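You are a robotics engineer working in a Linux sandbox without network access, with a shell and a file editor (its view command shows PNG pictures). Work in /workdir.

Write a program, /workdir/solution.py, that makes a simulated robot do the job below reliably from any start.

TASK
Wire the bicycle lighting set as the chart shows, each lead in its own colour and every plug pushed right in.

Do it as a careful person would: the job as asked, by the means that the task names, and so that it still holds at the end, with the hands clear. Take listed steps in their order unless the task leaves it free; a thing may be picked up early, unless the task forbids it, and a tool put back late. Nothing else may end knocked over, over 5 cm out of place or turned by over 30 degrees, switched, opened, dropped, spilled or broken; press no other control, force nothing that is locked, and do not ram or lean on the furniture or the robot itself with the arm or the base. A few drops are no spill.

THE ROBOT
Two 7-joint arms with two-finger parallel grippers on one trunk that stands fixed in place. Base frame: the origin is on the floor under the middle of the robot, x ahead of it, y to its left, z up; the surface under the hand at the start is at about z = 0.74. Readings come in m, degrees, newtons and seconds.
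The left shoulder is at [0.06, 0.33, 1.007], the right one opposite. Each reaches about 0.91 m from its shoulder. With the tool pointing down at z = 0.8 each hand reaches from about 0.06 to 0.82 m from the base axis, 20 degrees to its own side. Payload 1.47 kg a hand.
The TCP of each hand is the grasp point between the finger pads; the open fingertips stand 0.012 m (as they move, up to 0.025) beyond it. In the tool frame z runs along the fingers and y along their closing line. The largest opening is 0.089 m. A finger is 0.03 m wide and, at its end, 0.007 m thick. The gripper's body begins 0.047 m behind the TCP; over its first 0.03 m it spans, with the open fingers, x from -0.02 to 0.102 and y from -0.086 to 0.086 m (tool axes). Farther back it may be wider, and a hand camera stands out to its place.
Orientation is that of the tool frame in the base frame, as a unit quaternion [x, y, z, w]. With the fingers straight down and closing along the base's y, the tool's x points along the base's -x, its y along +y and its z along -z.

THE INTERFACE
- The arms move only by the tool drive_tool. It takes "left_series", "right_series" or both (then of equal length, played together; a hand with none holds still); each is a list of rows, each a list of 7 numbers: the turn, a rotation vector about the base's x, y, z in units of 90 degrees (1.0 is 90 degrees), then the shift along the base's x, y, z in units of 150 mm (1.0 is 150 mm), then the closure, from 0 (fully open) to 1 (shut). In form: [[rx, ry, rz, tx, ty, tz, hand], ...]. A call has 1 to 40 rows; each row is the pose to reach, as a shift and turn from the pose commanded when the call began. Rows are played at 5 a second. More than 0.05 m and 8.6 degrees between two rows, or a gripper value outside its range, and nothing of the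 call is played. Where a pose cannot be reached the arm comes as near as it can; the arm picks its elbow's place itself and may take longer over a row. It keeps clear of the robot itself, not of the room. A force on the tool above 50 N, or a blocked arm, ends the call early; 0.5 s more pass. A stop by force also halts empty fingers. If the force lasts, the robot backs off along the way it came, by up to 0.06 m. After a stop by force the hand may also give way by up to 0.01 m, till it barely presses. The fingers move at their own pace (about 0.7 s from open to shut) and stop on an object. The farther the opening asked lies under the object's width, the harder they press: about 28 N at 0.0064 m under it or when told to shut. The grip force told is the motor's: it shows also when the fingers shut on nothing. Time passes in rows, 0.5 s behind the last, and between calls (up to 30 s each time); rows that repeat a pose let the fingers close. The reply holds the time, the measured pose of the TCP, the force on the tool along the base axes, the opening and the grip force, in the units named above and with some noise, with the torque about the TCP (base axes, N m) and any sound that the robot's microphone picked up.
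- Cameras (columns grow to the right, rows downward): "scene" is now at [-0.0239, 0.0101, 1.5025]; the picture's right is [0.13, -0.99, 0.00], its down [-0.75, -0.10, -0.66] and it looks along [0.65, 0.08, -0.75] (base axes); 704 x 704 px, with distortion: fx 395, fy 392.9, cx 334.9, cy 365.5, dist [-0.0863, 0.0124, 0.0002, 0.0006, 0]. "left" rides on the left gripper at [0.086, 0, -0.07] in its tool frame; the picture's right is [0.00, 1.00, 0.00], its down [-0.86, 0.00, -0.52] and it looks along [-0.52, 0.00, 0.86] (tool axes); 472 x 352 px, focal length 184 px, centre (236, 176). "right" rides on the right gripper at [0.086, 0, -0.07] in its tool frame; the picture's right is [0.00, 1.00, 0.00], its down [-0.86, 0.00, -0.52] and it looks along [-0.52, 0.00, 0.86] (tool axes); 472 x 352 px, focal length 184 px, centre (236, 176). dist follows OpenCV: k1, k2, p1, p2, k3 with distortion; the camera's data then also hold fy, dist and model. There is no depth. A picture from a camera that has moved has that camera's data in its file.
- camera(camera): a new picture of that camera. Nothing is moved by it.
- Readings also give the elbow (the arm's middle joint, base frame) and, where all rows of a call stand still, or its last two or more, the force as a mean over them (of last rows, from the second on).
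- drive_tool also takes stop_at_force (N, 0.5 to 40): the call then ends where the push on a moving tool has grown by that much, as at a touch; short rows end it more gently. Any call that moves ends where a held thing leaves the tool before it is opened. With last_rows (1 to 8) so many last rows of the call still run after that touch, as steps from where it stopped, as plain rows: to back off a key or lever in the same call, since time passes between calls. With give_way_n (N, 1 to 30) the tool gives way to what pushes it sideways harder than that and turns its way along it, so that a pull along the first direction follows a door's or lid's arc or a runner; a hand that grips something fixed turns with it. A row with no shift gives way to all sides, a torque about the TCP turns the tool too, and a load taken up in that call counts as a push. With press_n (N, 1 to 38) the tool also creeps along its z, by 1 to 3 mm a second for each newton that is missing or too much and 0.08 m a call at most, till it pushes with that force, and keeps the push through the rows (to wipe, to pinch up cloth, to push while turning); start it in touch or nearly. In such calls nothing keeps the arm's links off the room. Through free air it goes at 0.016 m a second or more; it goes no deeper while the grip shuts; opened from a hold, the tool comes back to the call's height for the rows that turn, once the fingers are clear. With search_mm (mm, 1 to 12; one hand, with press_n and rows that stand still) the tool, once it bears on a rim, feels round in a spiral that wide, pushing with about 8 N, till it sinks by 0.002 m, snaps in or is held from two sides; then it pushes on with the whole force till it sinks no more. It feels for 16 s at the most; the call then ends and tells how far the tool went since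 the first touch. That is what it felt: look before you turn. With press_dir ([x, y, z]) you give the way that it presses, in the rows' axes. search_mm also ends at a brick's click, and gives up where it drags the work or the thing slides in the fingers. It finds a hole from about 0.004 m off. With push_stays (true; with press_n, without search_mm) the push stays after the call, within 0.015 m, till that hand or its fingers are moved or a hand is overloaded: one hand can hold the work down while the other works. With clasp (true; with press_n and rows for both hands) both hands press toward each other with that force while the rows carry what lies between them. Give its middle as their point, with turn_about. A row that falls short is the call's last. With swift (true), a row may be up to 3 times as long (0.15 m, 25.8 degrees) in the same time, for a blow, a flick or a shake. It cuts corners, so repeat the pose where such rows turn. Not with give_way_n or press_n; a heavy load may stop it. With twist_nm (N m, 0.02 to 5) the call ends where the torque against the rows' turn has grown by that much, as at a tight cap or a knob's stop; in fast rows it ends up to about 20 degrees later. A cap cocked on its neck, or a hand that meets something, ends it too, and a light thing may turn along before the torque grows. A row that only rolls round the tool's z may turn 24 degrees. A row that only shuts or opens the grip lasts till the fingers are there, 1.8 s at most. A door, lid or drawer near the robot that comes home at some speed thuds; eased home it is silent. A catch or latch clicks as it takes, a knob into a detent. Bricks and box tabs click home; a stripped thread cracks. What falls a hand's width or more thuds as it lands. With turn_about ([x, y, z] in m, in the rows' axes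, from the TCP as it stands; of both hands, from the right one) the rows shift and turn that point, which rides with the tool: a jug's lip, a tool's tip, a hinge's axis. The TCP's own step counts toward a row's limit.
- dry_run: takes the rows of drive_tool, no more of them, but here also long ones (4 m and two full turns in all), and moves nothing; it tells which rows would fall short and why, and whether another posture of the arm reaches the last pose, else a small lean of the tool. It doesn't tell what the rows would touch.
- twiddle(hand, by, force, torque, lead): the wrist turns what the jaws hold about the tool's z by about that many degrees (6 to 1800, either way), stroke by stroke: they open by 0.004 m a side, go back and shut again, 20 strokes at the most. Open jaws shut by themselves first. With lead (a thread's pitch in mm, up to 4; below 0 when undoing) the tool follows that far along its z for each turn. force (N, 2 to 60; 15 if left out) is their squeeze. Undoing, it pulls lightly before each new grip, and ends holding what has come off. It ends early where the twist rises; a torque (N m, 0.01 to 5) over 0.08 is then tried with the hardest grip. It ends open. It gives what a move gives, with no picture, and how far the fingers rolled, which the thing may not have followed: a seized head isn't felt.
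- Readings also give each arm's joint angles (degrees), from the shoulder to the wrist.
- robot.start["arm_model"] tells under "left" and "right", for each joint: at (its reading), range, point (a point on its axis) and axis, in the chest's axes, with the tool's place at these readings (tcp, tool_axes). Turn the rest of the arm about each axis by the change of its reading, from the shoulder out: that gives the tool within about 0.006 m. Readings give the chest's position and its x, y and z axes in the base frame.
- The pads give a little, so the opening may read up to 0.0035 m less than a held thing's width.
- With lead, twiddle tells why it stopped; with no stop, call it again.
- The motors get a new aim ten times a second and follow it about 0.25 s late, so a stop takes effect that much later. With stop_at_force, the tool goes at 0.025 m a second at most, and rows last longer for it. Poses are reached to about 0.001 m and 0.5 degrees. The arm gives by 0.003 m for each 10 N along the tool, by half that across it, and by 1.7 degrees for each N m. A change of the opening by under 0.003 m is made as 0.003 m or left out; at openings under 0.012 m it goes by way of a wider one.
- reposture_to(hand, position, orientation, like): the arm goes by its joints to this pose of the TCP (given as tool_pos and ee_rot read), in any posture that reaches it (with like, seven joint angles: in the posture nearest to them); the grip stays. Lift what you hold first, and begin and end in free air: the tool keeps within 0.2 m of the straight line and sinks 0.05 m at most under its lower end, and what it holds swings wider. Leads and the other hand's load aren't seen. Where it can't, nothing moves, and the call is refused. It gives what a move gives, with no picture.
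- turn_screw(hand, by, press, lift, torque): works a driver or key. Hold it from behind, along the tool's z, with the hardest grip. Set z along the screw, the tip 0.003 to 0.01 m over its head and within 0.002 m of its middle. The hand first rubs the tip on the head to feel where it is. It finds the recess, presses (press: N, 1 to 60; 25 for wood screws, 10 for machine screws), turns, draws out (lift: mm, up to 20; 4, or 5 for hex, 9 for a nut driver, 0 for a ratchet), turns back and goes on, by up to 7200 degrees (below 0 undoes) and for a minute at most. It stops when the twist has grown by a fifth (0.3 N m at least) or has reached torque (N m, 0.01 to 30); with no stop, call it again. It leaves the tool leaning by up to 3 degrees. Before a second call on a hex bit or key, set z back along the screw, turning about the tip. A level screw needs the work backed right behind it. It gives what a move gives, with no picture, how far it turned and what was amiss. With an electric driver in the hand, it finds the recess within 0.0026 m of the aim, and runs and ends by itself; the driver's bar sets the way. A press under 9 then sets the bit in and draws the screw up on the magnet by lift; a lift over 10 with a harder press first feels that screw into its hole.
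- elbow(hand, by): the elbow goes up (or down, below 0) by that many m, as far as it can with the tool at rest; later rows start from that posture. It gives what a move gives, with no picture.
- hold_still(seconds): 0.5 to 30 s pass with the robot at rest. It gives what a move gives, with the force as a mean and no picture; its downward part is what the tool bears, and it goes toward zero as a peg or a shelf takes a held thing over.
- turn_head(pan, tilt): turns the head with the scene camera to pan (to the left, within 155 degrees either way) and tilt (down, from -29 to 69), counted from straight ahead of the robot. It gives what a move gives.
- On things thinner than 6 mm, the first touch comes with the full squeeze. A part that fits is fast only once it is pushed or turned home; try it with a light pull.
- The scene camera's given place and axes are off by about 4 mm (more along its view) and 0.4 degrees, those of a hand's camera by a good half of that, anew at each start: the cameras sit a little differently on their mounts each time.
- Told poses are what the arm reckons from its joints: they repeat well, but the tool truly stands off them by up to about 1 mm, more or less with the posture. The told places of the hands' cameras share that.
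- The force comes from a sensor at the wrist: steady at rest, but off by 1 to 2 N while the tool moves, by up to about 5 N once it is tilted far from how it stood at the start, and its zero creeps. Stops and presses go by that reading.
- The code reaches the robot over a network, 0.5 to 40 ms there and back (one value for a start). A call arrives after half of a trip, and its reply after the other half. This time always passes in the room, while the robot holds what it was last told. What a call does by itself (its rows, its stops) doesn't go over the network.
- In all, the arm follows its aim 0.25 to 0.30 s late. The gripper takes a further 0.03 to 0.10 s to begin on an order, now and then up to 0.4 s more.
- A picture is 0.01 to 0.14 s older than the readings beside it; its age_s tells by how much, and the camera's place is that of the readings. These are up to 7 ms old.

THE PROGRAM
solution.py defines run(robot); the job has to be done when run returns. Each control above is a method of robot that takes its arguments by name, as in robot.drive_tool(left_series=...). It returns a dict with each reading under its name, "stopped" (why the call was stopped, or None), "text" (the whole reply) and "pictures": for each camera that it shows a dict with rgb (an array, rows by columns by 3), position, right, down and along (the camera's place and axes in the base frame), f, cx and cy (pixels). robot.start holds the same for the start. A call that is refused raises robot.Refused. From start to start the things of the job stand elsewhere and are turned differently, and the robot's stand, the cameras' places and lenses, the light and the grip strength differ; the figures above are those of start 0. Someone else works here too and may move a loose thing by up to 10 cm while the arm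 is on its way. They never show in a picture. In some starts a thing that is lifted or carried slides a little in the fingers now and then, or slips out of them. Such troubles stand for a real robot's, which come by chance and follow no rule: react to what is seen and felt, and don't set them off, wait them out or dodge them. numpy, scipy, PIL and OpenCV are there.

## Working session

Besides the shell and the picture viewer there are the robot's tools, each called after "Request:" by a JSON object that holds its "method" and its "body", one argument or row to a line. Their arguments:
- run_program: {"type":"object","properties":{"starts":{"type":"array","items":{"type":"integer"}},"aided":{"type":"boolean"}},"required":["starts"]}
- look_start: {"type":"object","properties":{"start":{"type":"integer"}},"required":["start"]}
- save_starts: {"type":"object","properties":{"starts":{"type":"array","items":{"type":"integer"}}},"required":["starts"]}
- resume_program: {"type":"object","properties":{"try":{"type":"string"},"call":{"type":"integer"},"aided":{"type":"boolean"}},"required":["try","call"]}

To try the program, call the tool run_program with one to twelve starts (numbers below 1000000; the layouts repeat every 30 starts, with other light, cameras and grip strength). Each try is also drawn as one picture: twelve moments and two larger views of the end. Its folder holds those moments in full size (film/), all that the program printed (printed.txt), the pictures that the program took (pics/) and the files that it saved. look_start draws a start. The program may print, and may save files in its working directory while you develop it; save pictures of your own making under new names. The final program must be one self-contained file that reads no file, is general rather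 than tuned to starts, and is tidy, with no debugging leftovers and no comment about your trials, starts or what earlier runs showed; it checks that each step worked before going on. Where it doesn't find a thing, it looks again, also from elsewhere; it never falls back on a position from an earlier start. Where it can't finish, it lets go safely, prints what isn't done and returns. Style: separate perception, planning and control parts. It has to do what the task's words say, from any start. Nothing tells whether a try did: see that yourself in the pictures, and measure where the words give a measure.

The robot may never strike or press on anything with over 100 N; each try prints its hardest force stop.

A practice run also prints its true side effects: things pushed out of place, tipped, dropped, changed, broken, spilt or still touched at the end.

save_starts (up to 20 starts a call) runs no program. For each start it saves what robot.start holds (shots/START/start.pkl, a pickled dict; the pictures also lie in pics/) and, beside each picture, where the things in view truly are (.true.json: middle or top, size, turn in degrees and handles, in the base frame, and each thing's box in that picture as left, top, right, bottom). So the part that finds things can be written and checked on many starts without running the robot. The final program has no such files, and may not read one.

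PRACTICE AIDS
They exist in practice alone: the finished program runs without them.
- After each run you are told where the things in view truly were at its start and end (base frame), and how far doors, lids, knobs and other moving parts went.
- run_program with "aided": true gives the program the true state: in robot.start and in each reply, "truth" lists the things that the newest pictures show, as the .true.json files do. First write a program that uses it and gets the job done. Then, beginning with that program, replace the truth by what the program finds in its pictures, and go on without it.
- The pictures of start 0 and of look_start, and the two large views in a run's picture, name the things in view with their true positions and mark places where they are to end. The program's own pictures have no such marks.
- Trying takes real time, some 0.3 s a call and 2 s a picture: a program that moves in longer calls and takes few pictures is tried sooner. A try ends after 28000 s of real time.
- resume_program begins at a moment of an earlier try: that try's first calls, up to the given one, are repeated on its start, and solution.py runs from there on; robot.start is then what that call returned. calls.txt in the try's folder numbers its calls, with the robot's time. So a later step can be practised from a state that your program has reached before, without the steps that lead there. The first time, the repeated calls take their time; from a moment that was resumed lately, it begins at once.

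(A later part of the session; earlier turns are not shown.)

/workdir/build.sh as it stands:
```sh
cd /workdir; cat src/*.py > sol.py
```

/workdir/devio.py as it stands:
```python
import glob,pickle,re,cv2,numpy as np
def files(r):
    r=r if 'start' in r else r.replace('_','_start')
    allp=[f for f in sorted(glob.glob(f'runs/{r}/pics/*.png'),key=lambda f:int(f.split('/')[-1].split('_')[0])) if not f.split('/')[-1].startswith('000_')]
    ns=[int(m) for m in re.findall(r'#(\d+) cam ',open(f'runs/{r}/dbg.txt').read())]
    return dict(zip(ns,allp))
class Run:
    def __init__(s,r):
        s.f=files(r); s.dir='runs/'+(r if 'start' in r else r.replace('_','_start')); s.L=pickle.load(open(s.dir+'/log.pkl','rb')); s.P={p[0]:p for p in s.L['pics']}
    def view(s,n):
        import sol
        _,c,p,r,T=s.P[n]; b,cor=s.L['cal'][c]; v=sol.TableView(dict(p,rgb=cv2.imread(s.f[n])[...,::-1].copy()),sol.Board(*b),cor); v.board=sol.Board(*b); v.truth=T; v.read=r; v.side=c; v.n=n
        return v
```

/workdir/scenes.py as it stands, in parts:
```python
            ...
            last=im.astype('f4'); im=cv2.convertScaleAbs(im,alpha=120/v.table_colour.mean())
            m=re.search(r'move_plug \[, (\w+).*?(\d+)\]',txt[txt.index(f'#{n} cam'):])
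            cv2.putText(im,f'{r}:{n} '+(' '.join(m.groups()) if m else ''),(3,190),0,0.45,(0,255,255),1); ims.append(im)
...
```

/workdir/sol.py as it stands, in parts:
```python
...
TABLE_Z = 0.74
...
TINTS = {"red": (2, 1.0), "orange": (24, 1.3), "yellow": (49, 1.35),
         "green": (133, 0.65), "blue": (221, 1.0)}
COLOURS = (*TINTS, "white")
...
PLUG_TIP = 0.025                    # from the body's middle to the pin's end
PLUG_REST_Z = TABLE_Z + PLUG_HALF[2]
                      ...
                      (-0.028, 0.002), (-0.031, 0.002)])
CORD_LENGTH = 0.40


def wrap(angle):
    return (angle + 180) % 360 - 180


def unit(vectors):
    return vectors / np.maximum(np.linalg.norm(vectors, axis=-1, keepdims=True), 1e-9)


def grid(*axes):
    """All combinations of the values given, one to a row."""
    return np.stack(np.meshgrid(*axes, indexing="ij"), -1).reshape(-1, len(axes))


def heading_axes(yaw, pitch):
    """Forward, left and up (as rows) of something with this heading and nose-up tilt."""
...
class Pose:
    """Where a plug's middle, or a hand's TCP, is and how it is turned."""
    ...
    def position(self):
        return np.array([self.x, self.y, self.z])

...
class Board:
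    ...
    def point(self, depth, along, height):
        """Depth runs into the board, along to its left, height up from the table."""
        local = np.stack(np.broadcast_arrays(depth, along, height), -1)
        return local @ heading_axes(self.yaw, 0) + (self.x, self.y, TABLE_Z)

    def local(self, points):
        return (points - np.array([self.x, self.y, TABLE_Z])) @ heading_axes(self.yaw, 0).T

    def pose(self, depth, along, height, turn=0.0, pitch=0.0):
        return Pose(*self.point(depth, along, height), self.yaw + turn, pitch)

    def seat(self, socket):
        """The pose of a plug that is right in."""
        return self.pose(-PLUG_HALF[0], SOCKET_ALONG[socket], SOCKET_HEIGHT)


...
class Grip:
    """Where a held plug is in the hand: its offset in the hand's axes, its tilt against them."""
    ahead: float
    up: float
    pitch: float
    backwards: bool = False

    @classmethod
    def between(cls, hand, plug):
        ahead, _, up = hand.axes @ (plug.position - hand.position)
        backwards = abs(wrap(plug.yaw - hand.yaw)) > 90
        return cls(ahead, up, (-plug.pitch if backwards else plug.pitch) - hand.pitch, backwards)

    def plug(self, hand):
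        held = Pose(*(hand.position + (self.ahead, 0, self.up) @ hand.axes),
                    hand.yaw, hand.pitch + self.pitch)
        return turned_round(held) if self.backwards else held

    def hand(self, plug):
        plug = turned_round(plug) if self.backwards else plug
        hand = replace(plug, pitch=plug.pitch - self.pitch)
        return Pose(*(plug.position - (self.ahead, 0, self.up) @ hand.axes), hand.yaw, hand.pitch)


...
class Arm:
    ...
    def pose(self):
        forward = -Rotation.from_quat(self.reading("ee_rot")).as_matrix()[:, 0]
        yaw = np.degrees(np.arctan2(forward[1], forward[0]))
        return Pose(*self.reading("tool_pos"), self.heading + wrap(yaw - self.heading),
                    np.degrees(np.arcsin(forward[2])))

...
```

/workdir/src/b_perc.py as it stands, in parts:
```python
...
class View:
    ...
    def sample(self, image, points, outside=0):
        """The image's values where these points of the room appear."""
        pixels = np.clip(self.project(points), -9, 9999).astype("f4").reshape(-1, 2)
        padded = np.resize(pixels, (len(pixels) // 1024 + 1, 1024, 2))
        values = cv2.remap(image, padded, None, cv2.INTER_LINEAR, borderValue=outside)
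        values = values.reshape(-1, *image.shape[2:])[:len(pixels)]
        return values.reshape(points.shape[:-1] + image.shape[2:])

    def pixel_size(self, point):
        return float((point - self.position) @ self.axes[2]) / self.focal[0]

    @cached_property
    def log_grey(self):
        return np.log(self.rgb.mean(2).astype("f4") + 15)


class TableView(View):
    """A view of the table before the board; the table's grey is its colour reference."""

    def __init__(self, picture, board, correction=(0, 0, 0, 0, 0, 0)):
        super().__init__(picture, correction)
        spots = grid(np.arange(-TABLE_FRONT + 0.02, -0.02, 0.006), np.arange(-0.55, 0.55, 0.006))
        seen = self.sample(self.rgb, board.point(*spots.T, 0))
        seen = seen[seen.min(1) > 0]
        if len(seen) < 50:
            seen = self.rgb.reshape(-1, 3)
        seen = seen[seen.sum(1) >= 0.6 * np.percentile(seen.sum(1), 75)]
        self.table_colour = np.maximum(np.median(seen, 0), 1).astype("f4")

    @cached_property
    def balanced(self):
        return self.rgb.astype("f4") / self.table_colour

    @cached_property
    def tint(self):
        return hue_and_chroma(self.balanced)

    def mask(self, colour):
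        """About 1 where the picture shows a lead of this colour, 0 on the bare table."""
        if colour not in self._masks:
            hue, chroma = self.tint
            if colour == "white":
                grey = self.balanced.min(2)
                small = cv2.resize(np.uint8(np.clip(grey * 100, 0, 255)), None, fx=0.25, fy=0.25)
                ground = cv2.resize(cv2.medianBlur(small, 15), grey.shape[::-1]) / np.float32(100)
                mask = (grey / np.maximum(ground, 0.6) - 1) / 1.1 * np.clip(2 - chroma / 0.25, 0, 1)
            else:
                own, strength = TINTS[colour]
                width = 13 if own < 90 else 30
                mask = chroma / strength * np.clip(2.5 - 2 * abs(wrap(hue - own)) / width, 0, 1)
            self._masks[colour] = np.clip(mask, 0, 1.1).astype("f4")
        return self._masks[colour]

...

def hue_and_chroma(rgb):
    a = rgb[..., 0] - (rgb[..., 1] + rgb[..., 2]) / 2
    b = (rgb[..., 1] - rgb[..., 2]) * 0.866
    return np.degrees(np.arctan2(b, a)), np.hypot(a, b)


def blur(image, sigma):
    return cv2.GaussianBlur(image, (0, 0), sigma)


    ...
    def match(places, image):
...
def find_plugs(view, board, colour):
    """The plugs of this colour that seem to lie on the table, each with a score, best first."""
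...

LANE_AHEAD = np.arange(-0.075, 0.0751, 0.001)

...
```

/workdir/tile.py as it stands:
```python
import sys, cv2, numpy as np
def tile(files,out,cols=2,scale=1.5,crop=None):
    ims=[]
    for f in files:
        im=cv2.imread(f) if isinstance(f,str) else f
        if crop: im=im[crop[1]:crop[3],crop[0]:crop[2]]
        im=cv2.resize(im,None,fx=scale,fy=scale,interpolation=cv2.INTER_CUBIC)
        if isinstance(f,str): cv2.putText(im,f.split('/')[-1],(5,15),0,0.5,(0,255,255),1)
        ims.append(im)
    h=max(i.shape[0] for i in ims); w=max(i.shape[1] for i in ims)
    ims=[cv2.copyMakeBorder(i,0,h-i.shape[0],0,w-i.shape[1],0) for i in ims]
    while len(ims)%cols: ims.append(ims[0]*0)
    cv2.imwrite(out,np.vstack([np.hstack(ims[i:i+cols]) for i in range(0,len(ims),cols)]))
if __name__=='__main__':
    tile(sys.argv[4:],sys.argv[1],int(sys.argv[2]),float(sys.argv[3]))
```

View /workdir/v/a.png

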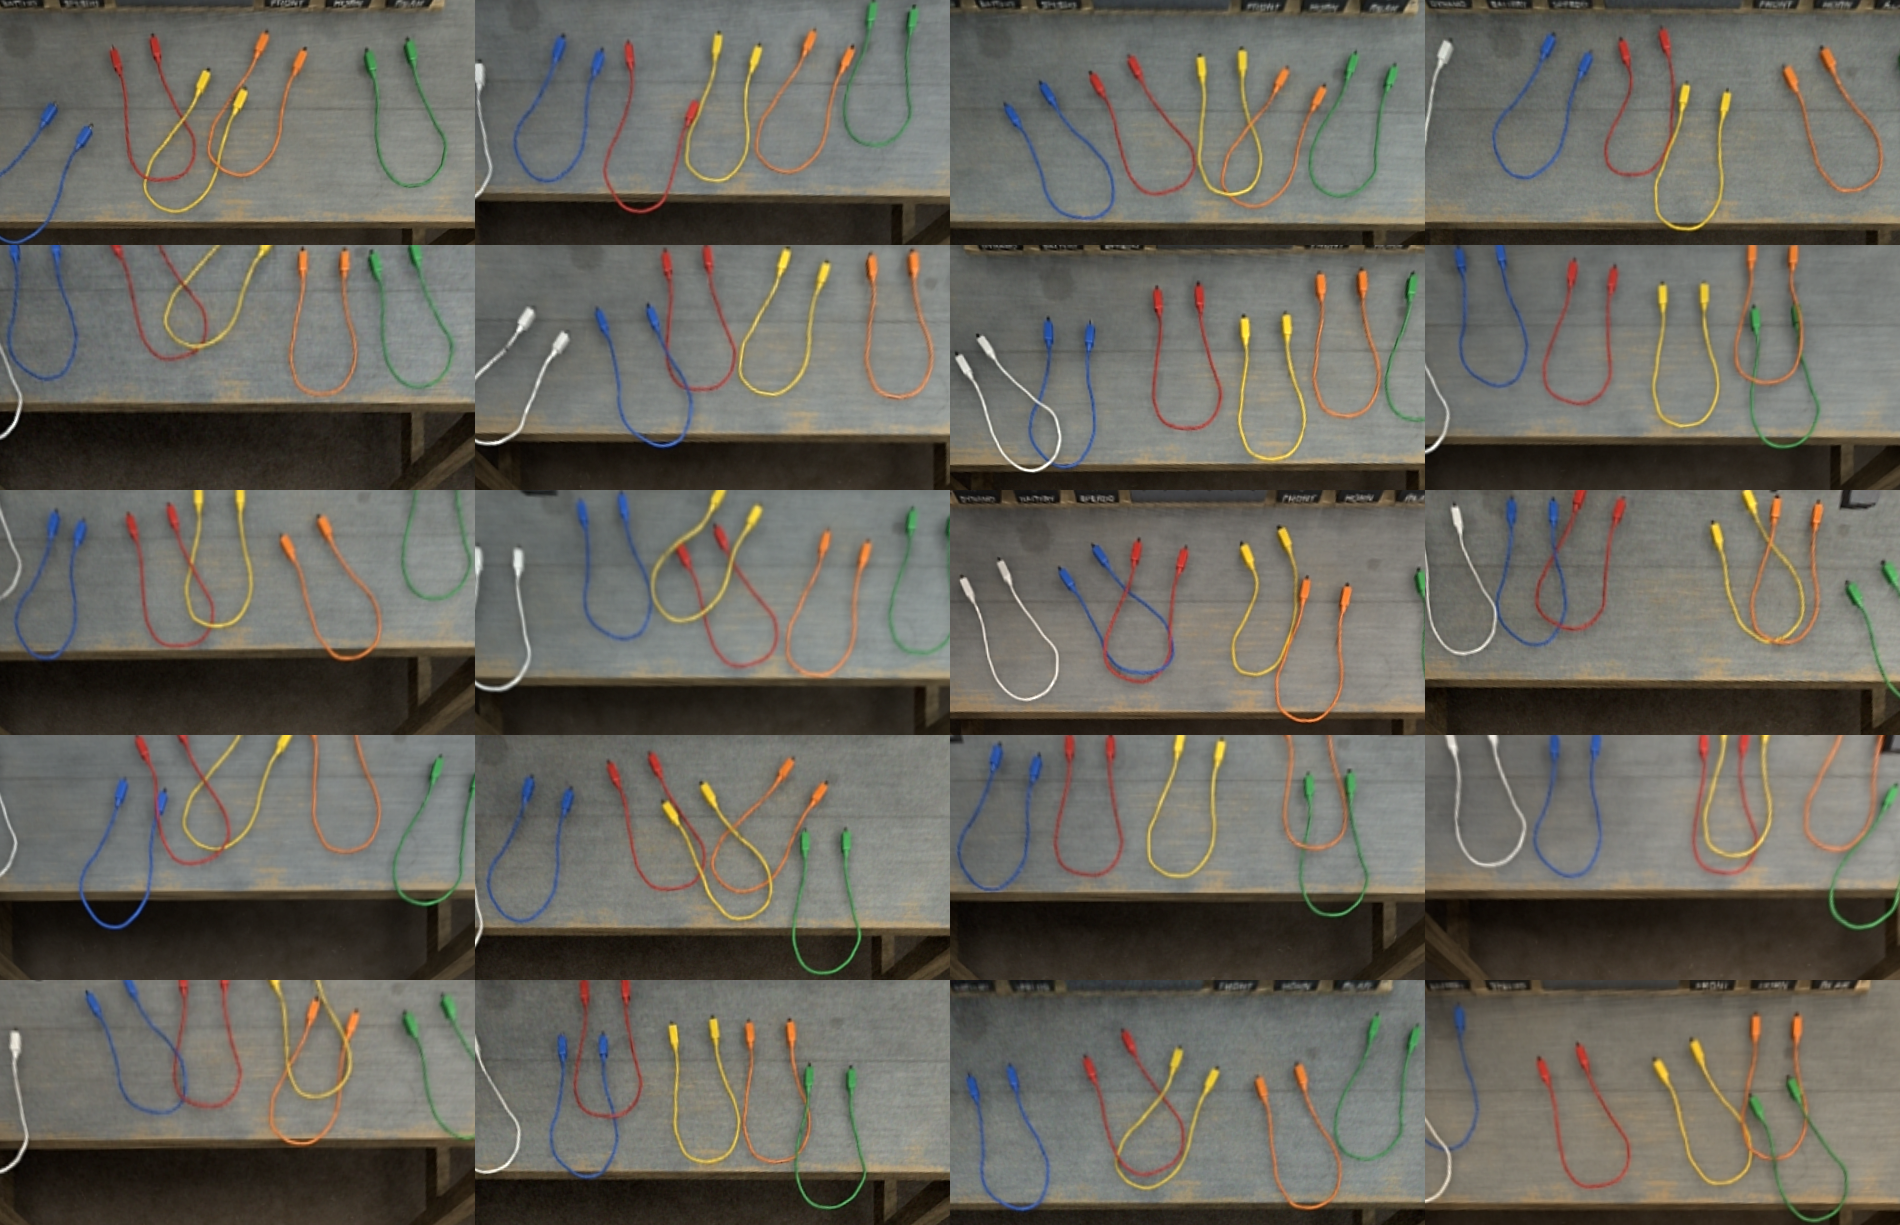

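```bash
cd /workdir && python - <<'EOF'
s=open('src/b_perc.py').read()
a=s.index('    def mask(self, colour):'); b=s.index('def hue_and_chroma')
s=s[:a]+'''    @cached_property
    def light(self):
        """How brightly the table round each pixel is lit; 1 where nothing shades it."""
        grey = np.uint8(np.clip(self.balanced.mean(2) * 100, 0, 255))
        small = cv2.medianBlur(cv2.resize(grey, None, fx=0.25, fy=0.25), 15)
        return np.maximum(cv2.resize(small, grey.shape[::-1]) / np.float32(100), 0.6)

    def mask(self, colour):
        """About 1 where the picture shows a lead of this colour, 0 on the bare table."""
        if colour not in self._masks:
            hue, chroma = self.tint
            if colour == "white":
                mask = (self.balanced.min(2) / self.light - 1) / 1.1 * np.clip(2 - chroma / 0.25, 0, 1)
            else:
                own, strength = TINTS[colour]
                likeness = np.clip(2.5 - 2 * abs(wrap(hue - own)) / (13 if own < 90 else 30), 0, 1)
                mask = likeness * chroma / strength / np.minimum(self.light, 1)
            self._masks[colour] = np.clip(mask, 0, 1.1).astype("f4")
        return self._masks[colour]

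    def others(self, colour):
        """The same for the leads of all other colours."""
        return np.max([self.mask(other) for other in COLOURS if other != colour], 0)

    def on_level(self, points, z):
        """The points at height z that appear in the same places as these."""
        sight = points - self.position
        return self.position + sight * (z - self.position[2]) / sight[..., 2:]


'''+s[b:]
a=s.index('LANE_AHEAD')
s=s[:a]+'''def trace_cord(view, colour, plug, length):
    """Points along a plug's cord, CORD_STEP apart, as far as it can be followed."""
    def thin(mask):
        return np.clip(2.2 * (mask - blur(mask, 0.012 / view.pixel_size(plug.position))), 0, 1)

    own, other = thin(view.mask(colour)), thin(view.others(colour))
    turns = np.arange(-24, 25, 4)
    spread = np.outer(np.arange(-2, 3) * 0.001, plug.axes[1])
    points = plug.position - PLUG_TIP * plug.axes[0] + spread
    headings, bends, scores = np.full(5, plug.yaw + 180.0), np.zeros(5), np.zeros(5)
    paths, tail_height = points[:, None], points[0, 2] - CORD_Z
    for step in range(1, int(length / CORD_STEP) + 1):
        origin = np.repeat(np.arange(len(paths)), len(turns))
        turn = np.tile(turns, len(paths))
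        heading = headings[origin] + turn
        points = paths[origin, -1] + CORD_STEP * heading_axes(heading, 0)[:, 0]
        points[:, 2] = CORD_Z + tail_height * np.cos(min(step * CORD_STEP / 0.12, 1) * np.pi / 2) ** 2
        score = (scores[origin] + np.maximum(view.sample(own, points), 0.4 * view.sample(other, points))
                 - ((turn - 0.6 * bends[origin]) / 22) ** 2)
        ranking = np.argsort(-score)
        cells = np.round(np.c_[points[:, :2] / 0.002, heading / 10][ranking]).astype(int)
        kept = ranking[np.sort(np.unique(cells @ (1, 1 << 12, 1 << 24), return_index=True)[1])[:200]]
        paths = np.concatenate([paths[origin[kept]], points[kept, None]], 1)
        headings, bends, scores = heading[kept], turn[kept], score[kept]
    seen = np.cumsum(view.sample(own, paths[0]) - 0.3)
    return paths[0][:max(seen.argmax(), 3) + 1]


@dataclass
class Lead:
    """A lead as it lies: its cord runs from the first end to the second."""
    colour: str
    ends: list                      # the poses of its two plugs
    sockets: list                   # for each end, the socket that it is in, or None
    cord: np.ndarray
    hidden: bool = False            # the second plug is only inferred from the cord's course

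    @property
    def loose(self):
        return [end for end in (0, 1) if self.sockets[end] is None]

    def cord_from(self, end):
        return self.cord[::-1] if end else self.cord


def find_lead(view, board, colour, seated):
    """The lead of this colour, which is plugged into the sockets `seated`; None if it isn't seen."""
    ends = [board.seat(socket) for socket in seated]
    if len(ends) < 2:
        ends += [plug for score, plug in find_plugs(view, board, colour) if score > 0.42]
    sockets = (list(seated) + [None, None])[:2]
    if not ends:
        return None
    if len(ends) == 1:
        cord = trace_cord(view, colour, ends[0], CORD_LENGTH + 0.01)
        way = unit(cord[-1] - cord[-4])
        plug = Pose(*(cord[-1] + 0.015 * way)[:2], PLUG_REST_Z, np.degrees(np.arctan2(way[1], way[0])))
        return Lead(colour, [ends[0], plug], sockets, cord, hidden=True)
    first, second = (trace_cord(view, colour, end, 0.6 * CORD_LENGTH) for end in ends[:2])
    lengths = (np.arange(len(first))[:, None] + np.arange(len(second))) * CORD_STEP
    gaps = np.linalg.norm(first[:, None] - second, axis=2)
    i, j = np.unravel_index((gaps + 0.2 * abs(lengths + gaps - CORD_LENGTH)).argmin(), gaps.shape)
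    bridge = np.linspace(first[i], second[j], int(gaps[i, j] / CORD_STEP) + 2)[:-1]
    return Lead(colour, ends[:2], sockets, np.vstack([first[:i], bridge, second[j::-1]]))


def with_plugs(lead):
    """Points along a whole lead, from pin to pin."""
    first, second = (end.position + np.outer(np.arange(0.024, -0.02, -CORD_STEP), end.axes[0])
                     for end in lead.ends)
    return np.vstack([first, lead.cord, second[::-1]])


def crossings_over(view, lead, other):
    """Where `other` lies over `lead`: the place, and the direction of the upper cord there."""
    mine, theirs = with_plugs(lead), with_plugs(other)
    a, b = np.diff(mine[:, :2], axis=0)[:, None], np.diff(theirs[:, :2], axis=0)
    between = theirs[:-1, :2] - mine[:-1, None, :2]

    def cross(u, v):
        return u[..., 0] * v[..., 1] - u[..., 1] * v[..., 0]

    area = cross(a, b) + 1e-15
    s, t = cross(between, b) / area, cross(between, a) / area
    looks = np.array([np.median(view.sample(view.balanced, l.cord), 0) - 1 for l in (lead, other)])
    found = []
    for i, j in zip(*np.nonzero((s >= 0) & (s < 1) & (t >= 0) & (t < 1))):
        place = mine[i] + s[i, j] * (mine[i + 1] - mine[i])
        shares = np.linalg.lstsq(looks.T, view.sample(view.balanced, place[None])[0] - 1, rcond=None)[0]
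        if shares[1] - shares[0] + 60 * (theirs[j, 2] - mine[i, 2]) > 0:
            found.append((place, unit(theirs[j + 1] - theirs[j])))
    return found


def measure_cord(views, colour, rough):
    """The pose of the piece of cord near `rough`, from several views; None if there is none."""
    tries = grid(np.arange(-0.018, 0.0181, 0.001), np.arange(0.002, 0.04, 0.001), np.arange(-30, 31, 6))
    middles = rough.position + tries[:, :1] * rough.axes[1]
    middles[:, 2] = TABLE_Z + tries[:, 1]
    axes = heading_axes(rough.yaw + tries[:, 2], 0)
    points = middles[:, None] + np.linspace(-0.01, 0.01, 7)[:, None] * axes[:, None, 0]
    aside = 0.004 * axes[:, None, 1]
    fits = [view.sample(view.mask(colour), points + k * aside).mean(1) for view in views for k in (0, -1, 1)]
    scores = np.min([fits[i] - (fits[i + 1] + fits[i + 2]) / 2 for i in range(0, len(fits), 3)], 0)
    best = (scores - 2 * tries[:, 1]).argmax()
    return Pose(*middles[best], rough.yaw + tries[best, 2]) if scores[best] > 0.25 else None


def cords_around(views, colour, pose, inner):
    """How high above the table the highest thing lies where the fingers are to go; 0 if none.

    Nearer than `inner` to the middle line, only other colours count.
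    """
    heights = np.arange(0.002, 0.045, 0.002)
    spots = grid(np.arange(-0.022, 0.0141, 0.001), np.arange(-0.019, 0.0191, 0.001), heights)
    points = spots @ heading_axes(pose.yaw, 0) + (pose.x, pose.y, TABLE_Z)
    foreign = np.array([view.sample(view.others(colour), points) for view in views]) > 0.4
    own = np.array([view.sample(view.mask(colour), points) for view in views]) > 0.4
    filled = (foreign | own).all(0) & ((foreign.sum(0) >= 2) | (abs(spots[:, 1]) > inner) & own.all(0))
    filled = filled.reshape(-1, len(heights))
    middles = (filled * heights).sum(1) / np.maximum(filled.sum(1), 1)
    return float(np.sort(middles)[-8])


'''
open('src/b_perc.py','w').write(s)
s=open('src/a_head.py').read()
s=s.replace('CORD_LENGTH = 0.40\n','CORD_LENGTH = 0.39\nCORD_Z = TABLE_Z + 0.002\nCORD_STEP = 0.006                   # between the points of a traced cord\n')
open('src/a_head.py','w').write(s)
EOF
sh build.sh; cat > t5.py <<'EOF'
import sys,re,time
from devio import *
from sol import *
from tile import tile
BGR=dict(red=(0,0,255),orange=(0,140,255),yellow=(0,255,255),green=(0,255,0),blue=(255,120,0),white=(255,255,255))
WIR=dict(red=(3,0),white=(4,2),green=(5,1),blue=(6,10),yellow=(7,9),orange=(8,11))
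def seated_at(R,n):
    txt=open(R.dir+'/dbg.txt').read(); txt=txt[:txt.index(f'#{n} cam')]; S=set(); cur=None
    for l in txt.split('\n'):
        m=re.match(r'plug_in \[, \w+, \w+, (\d+)',l)
        if m: cur=int(m.group(1))
        if 'plug is in' in l: S.add(cur)
    return S
def draw(v,leads,res=.0019):
    a,d=np.meshgrid(np.arange(.58,-.58,-res),np.arange(.04,-.44,-res)); im=cv2.convertScaleAbs(v.sample(v.rgb,v.board.point(d,a,0.002))[...,::-1].copy(),alpha=110/v.table_colour.mean())
    def px(p): l=v.board.local(v.on_level(p,CORD_Z)); return (int(round((.58-l[1])/res)),int(round((.04-l[0])/res)))
    for L in leads.values():
        for p in L.cord[::2]: cv2.circle(im,px(p),1,(0,0,0),-1)
        for e in L.loose: cv2.circle(im,px(L.ends[e].position+.03*L.ends[e].axes[0]),3,(255,0,255) if L.hidden and e else BGR[L.colour],-1)
        for O in leads.values():
            if O is not L and L.loose:
                for p,t in crossings_over(v,L,O): cv2.circle(im,px(p),7,BGR[O.colour],1)
    return im,px
if __name__=='__main__':
    ims=[]
    for x in sys.argv[1:]:
        r,ns=x.split(':'); R=Run(r)
        for n in map(int,ns.split(',')):
            v=R.view(n); S=seated_at(R,n); t=time.time()
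            leads={c:find_lead(v,v.board,c,[s for s in WIR[c] if s in S]) for c in COLOURS}; leads={c:l for c,l in leads.items() if l}
            print(r,n,[len(l.cord) for l in leads.values()],round(time.time()-t,1)); ims.append(draw(v,leads)[0])
    tile(ims,'v/a.png',3,1)
EOF
python t5.py 008_12:33,91,119,203,232,267,327,426 008_3:33,170,228,337 008_0:33,383 008_22:33
```

```text
008_12 33 [73, 73, 73, 74, 17, 73] 1.9
008_12 91 [73, 73, 72, 74, 18, 73] 1.6
008_12 119 [73, 73, 72, 74, 17, 73] 1.7
008_12 203 [74, 72, 72, 73, 73, 73] 2.0
008_12 232 [73, 73, 73, 74, 74, 73] 1.6
008_12 267 [73, 72, 72, 74, 73, 73] 1.6
008_12 327 [66, 67, 72, 74, 38, 73] 1.8
008_12 426 [66, 67, 72, 74, 78, 72] 1.5
008_3 33 [73, 73, 73, 73, 73, 73] 1.9
008_3 170 [73, 73, 71, 57, 66, 73] 1.6
008_3 228 [72, 73, 71, 57, 71, 72] 1.4
008_3 337 [70, 67, 71, 66, 71, 73] 1.2
008_0 33 [73, 73, 73, 73, 73, 73] 1.8
008_0 383 [72, 70, 72, 67, 73, 73] 1.4
008_22 33 [72, 73, 73, 73, 72, 72] 1.9
```

View /workdir/v/a.png

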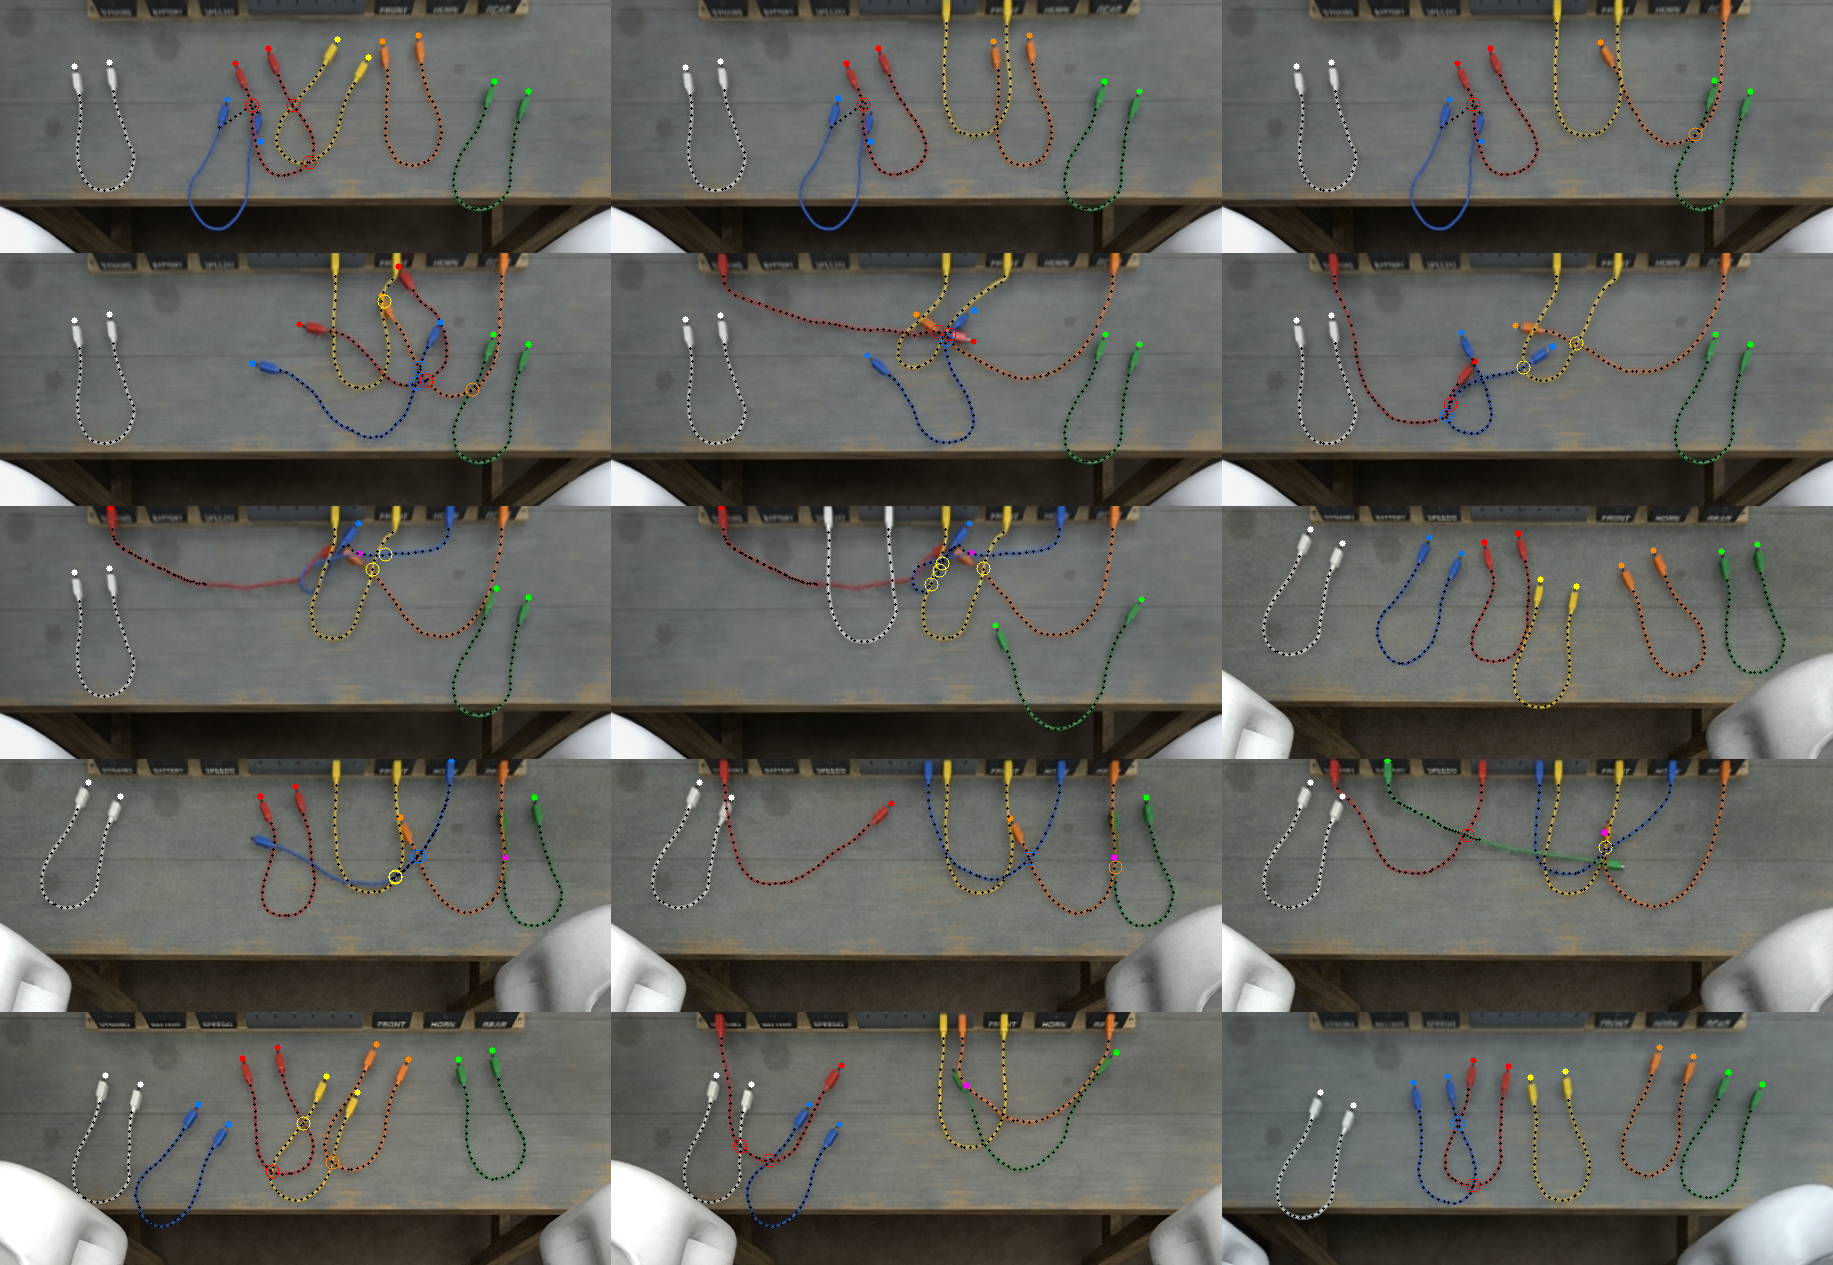

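```bash
cd /workdir; ls; wc -l src/*.py; cat src/a_head.py
```

```text
__pycache__
build.sh
dev.py
devio.py
devlib.py
geo1.py
geo2.py
kin.py
mont.py
pics
runs
scenes.py
shots
show.py
sol.py
solution.py
src
start0
stats.py
t1.py
t2.py
t3.py
t4.py
t5.py
t_board.py
t_cal.py
t_chart.py
t_col.py
tile.py
v
  126 src/a_head.py
  543 src/b_perc.py
  287 src/c_plan.py
  144 src/d_ctrl.py
  272 src/e_job.py
 1372 total
"""Wire the bicycle lighting set as its chart shows.

The robot reads the chart and the labels, measures the sockets with its hand
cameras, and then takes the leads plug by plug: look, grip, carry, push home,
check.  Lengths are in metres, angles in degrees, forces in newtons.
"""
import itertools
from dataclasses import dataclass, replace
from functools import cached_property

import cv2
import numpy as np
from PIL import Image, ImageDraw, ImageFont
from scipy.optimize import least_squares, linear_sum_assignment
from scipy.spatial.transform import Rotation

# ============================================================================
# The parts and their measures
# ============================================================================

TABLE_Z = 0.74
TABLE_FRONT = 0.34                  # from the socket faces to the table's edge
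TABLE_HALF_WIDTH = 0.60

# Sockets from left to right, as offsets from the middle of the board.
SOCKET_ALONG = np.array([350, 255, 160, 85, 51, 17, -17, -51, -85, -160, -255, -350]) / 1000
SOCKET_HEIGHT = 0.04
SWITCH_SOCKETS = (3, 4, 5, 6, 7, 8)
DEVICE_SOCKETS = (0, 1, 2, 9, 10, 11)

# A device's name in the chart, and the label on its box.
DEVICES = {"DYNAMO": "DYNAMO", "BATTERY": "BATTERY", "SPEEDOMETER": "SPEEDO",
           "FRONT LAMP": "FRONT", "HORN": "HORN", "REAR LAMP": "REAR"}

# Hue, and chroma relative to the table's brightness, of the coloured leads.
TINTS = {"red": (2, 1.0), "orange": (24, 1.3), "yellow": (49, 1.35),
         "green": (133, 0.65), "blue": (221, 1.0)}
COLOURS = (*TINTS, "white")

PLUG_HALF = np.array([0.015, 0.0065, 0.0065])       # the body's half sizes
PLUG_ROUNDING = 0.002
PLUG_TIP = 0.025                    # from the body's middle to the pin's end
PLUG_REST_Z = TABLE_Z + PLUG_HALF[2]
# The sleeve and the start of the cord: place on the plug's axis, and radius.
PLUG_TAIL = np.array([(-0.018, 0.0041), (-0.0205, 0.0037), (-0.023, 0.0033),
                      (-0.028, 0.002), (-0.031, 0.002)])
CORD_LENGTH = 0.39
CORD_Z = TABLE_Z + 0.002
CORD_STEP = 0.006                   # between the points of a traced cord


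def wrap(angle):
    return (angle + 180) % 360 - 180


def unit(vectors):
    return vectors / np.maximum(np.linalg.norm(vectors, axis=-1, keepdims=True), 1e-9)


def grid(*axes):
    """All combinations of the values given, one to a row."""
    return np.stack(np.meshgrid(*axes, indexing="ij"), -1).reshape(-1, len(axes))


def heading_axes(yaw, pitch):
    """Forward, left and up (as rows) of something with this heading and nose-up tilt."""
    yaw, pitch = np.broadcast_arrays(np.radians(yaw), np.radians(pitch))
    cy, sy, cp, sp = np.cos(yaw), np.sin(yaw), np.cos(pitch), np.sin(pitch)
    return np.stack([np.stack([cy * cp, sy * cp, sp], -1),
                     np.stack([-sy, cy, 0 * cy], -1),
                     np.stack([-cy * sp, -sy * sp, cp], -1)], -2)


@dataclass(frozen=True)
class Pose:
    """Where a plug's middle, or a hand's TCP, is and how it is turned."""
    x: float
    y: float
    z: float
    yaw: float
    pitch: float = 0.0

    @property
    def position(self):
        return np.array([self.x, self.y, self.z])

    @property
    def numbers(self):
        return np.array([self.x, self.y, self.z, self.yaw, self.pitch])

    @property
    def axes(self):
        return heading_axes(self.yaw, self.pitch)

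    def shifted(self, ahead=0.0, left=0.0, up=0.0):
        """Moved level along and across its heading, and straight up."""
        step = np.array([ahead, left, up]) @ heading_axes(self.yaw, 0)
        return Pose(*(self.position + step), self.yaw, self.pitch)

    def distance(self, other):
        return float(np.hypot(self.x - other.x, self.y - other.y))


@dataclass(frozen=True)
class Board:
    """The middle of the line of socket faces, and the way that plugs go in."""
    x: float
    y: float
    yaw: float

    def point(self, depth, along, height):
        """Depth runs into the board, along to its left, height up from the table."""
        local = np.stack(np.broadcast_arrays(depth, along, height), -1)
        return local @ heading_axes(self.yaw, 0) + (self.x, self.y, TABLE_Z)

    def local(self, points):
        return (points - np.array([self.x, self.y, TABLE_Z])) @ heading_axes(self.yaw, 0).T

    def pose(self, depth, along, height, turn=0.0, pitch=0.0):
        return Pose(*self.point(depth, along, height), self.yaw + turn, pitch)

    def seat(self, socket):
        """The pose of a plug that is right in."""
        return self.pose(-PLUG_HALF[0], SOCKET_ALONG[socket], SOCKET_HEIGHT)
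```

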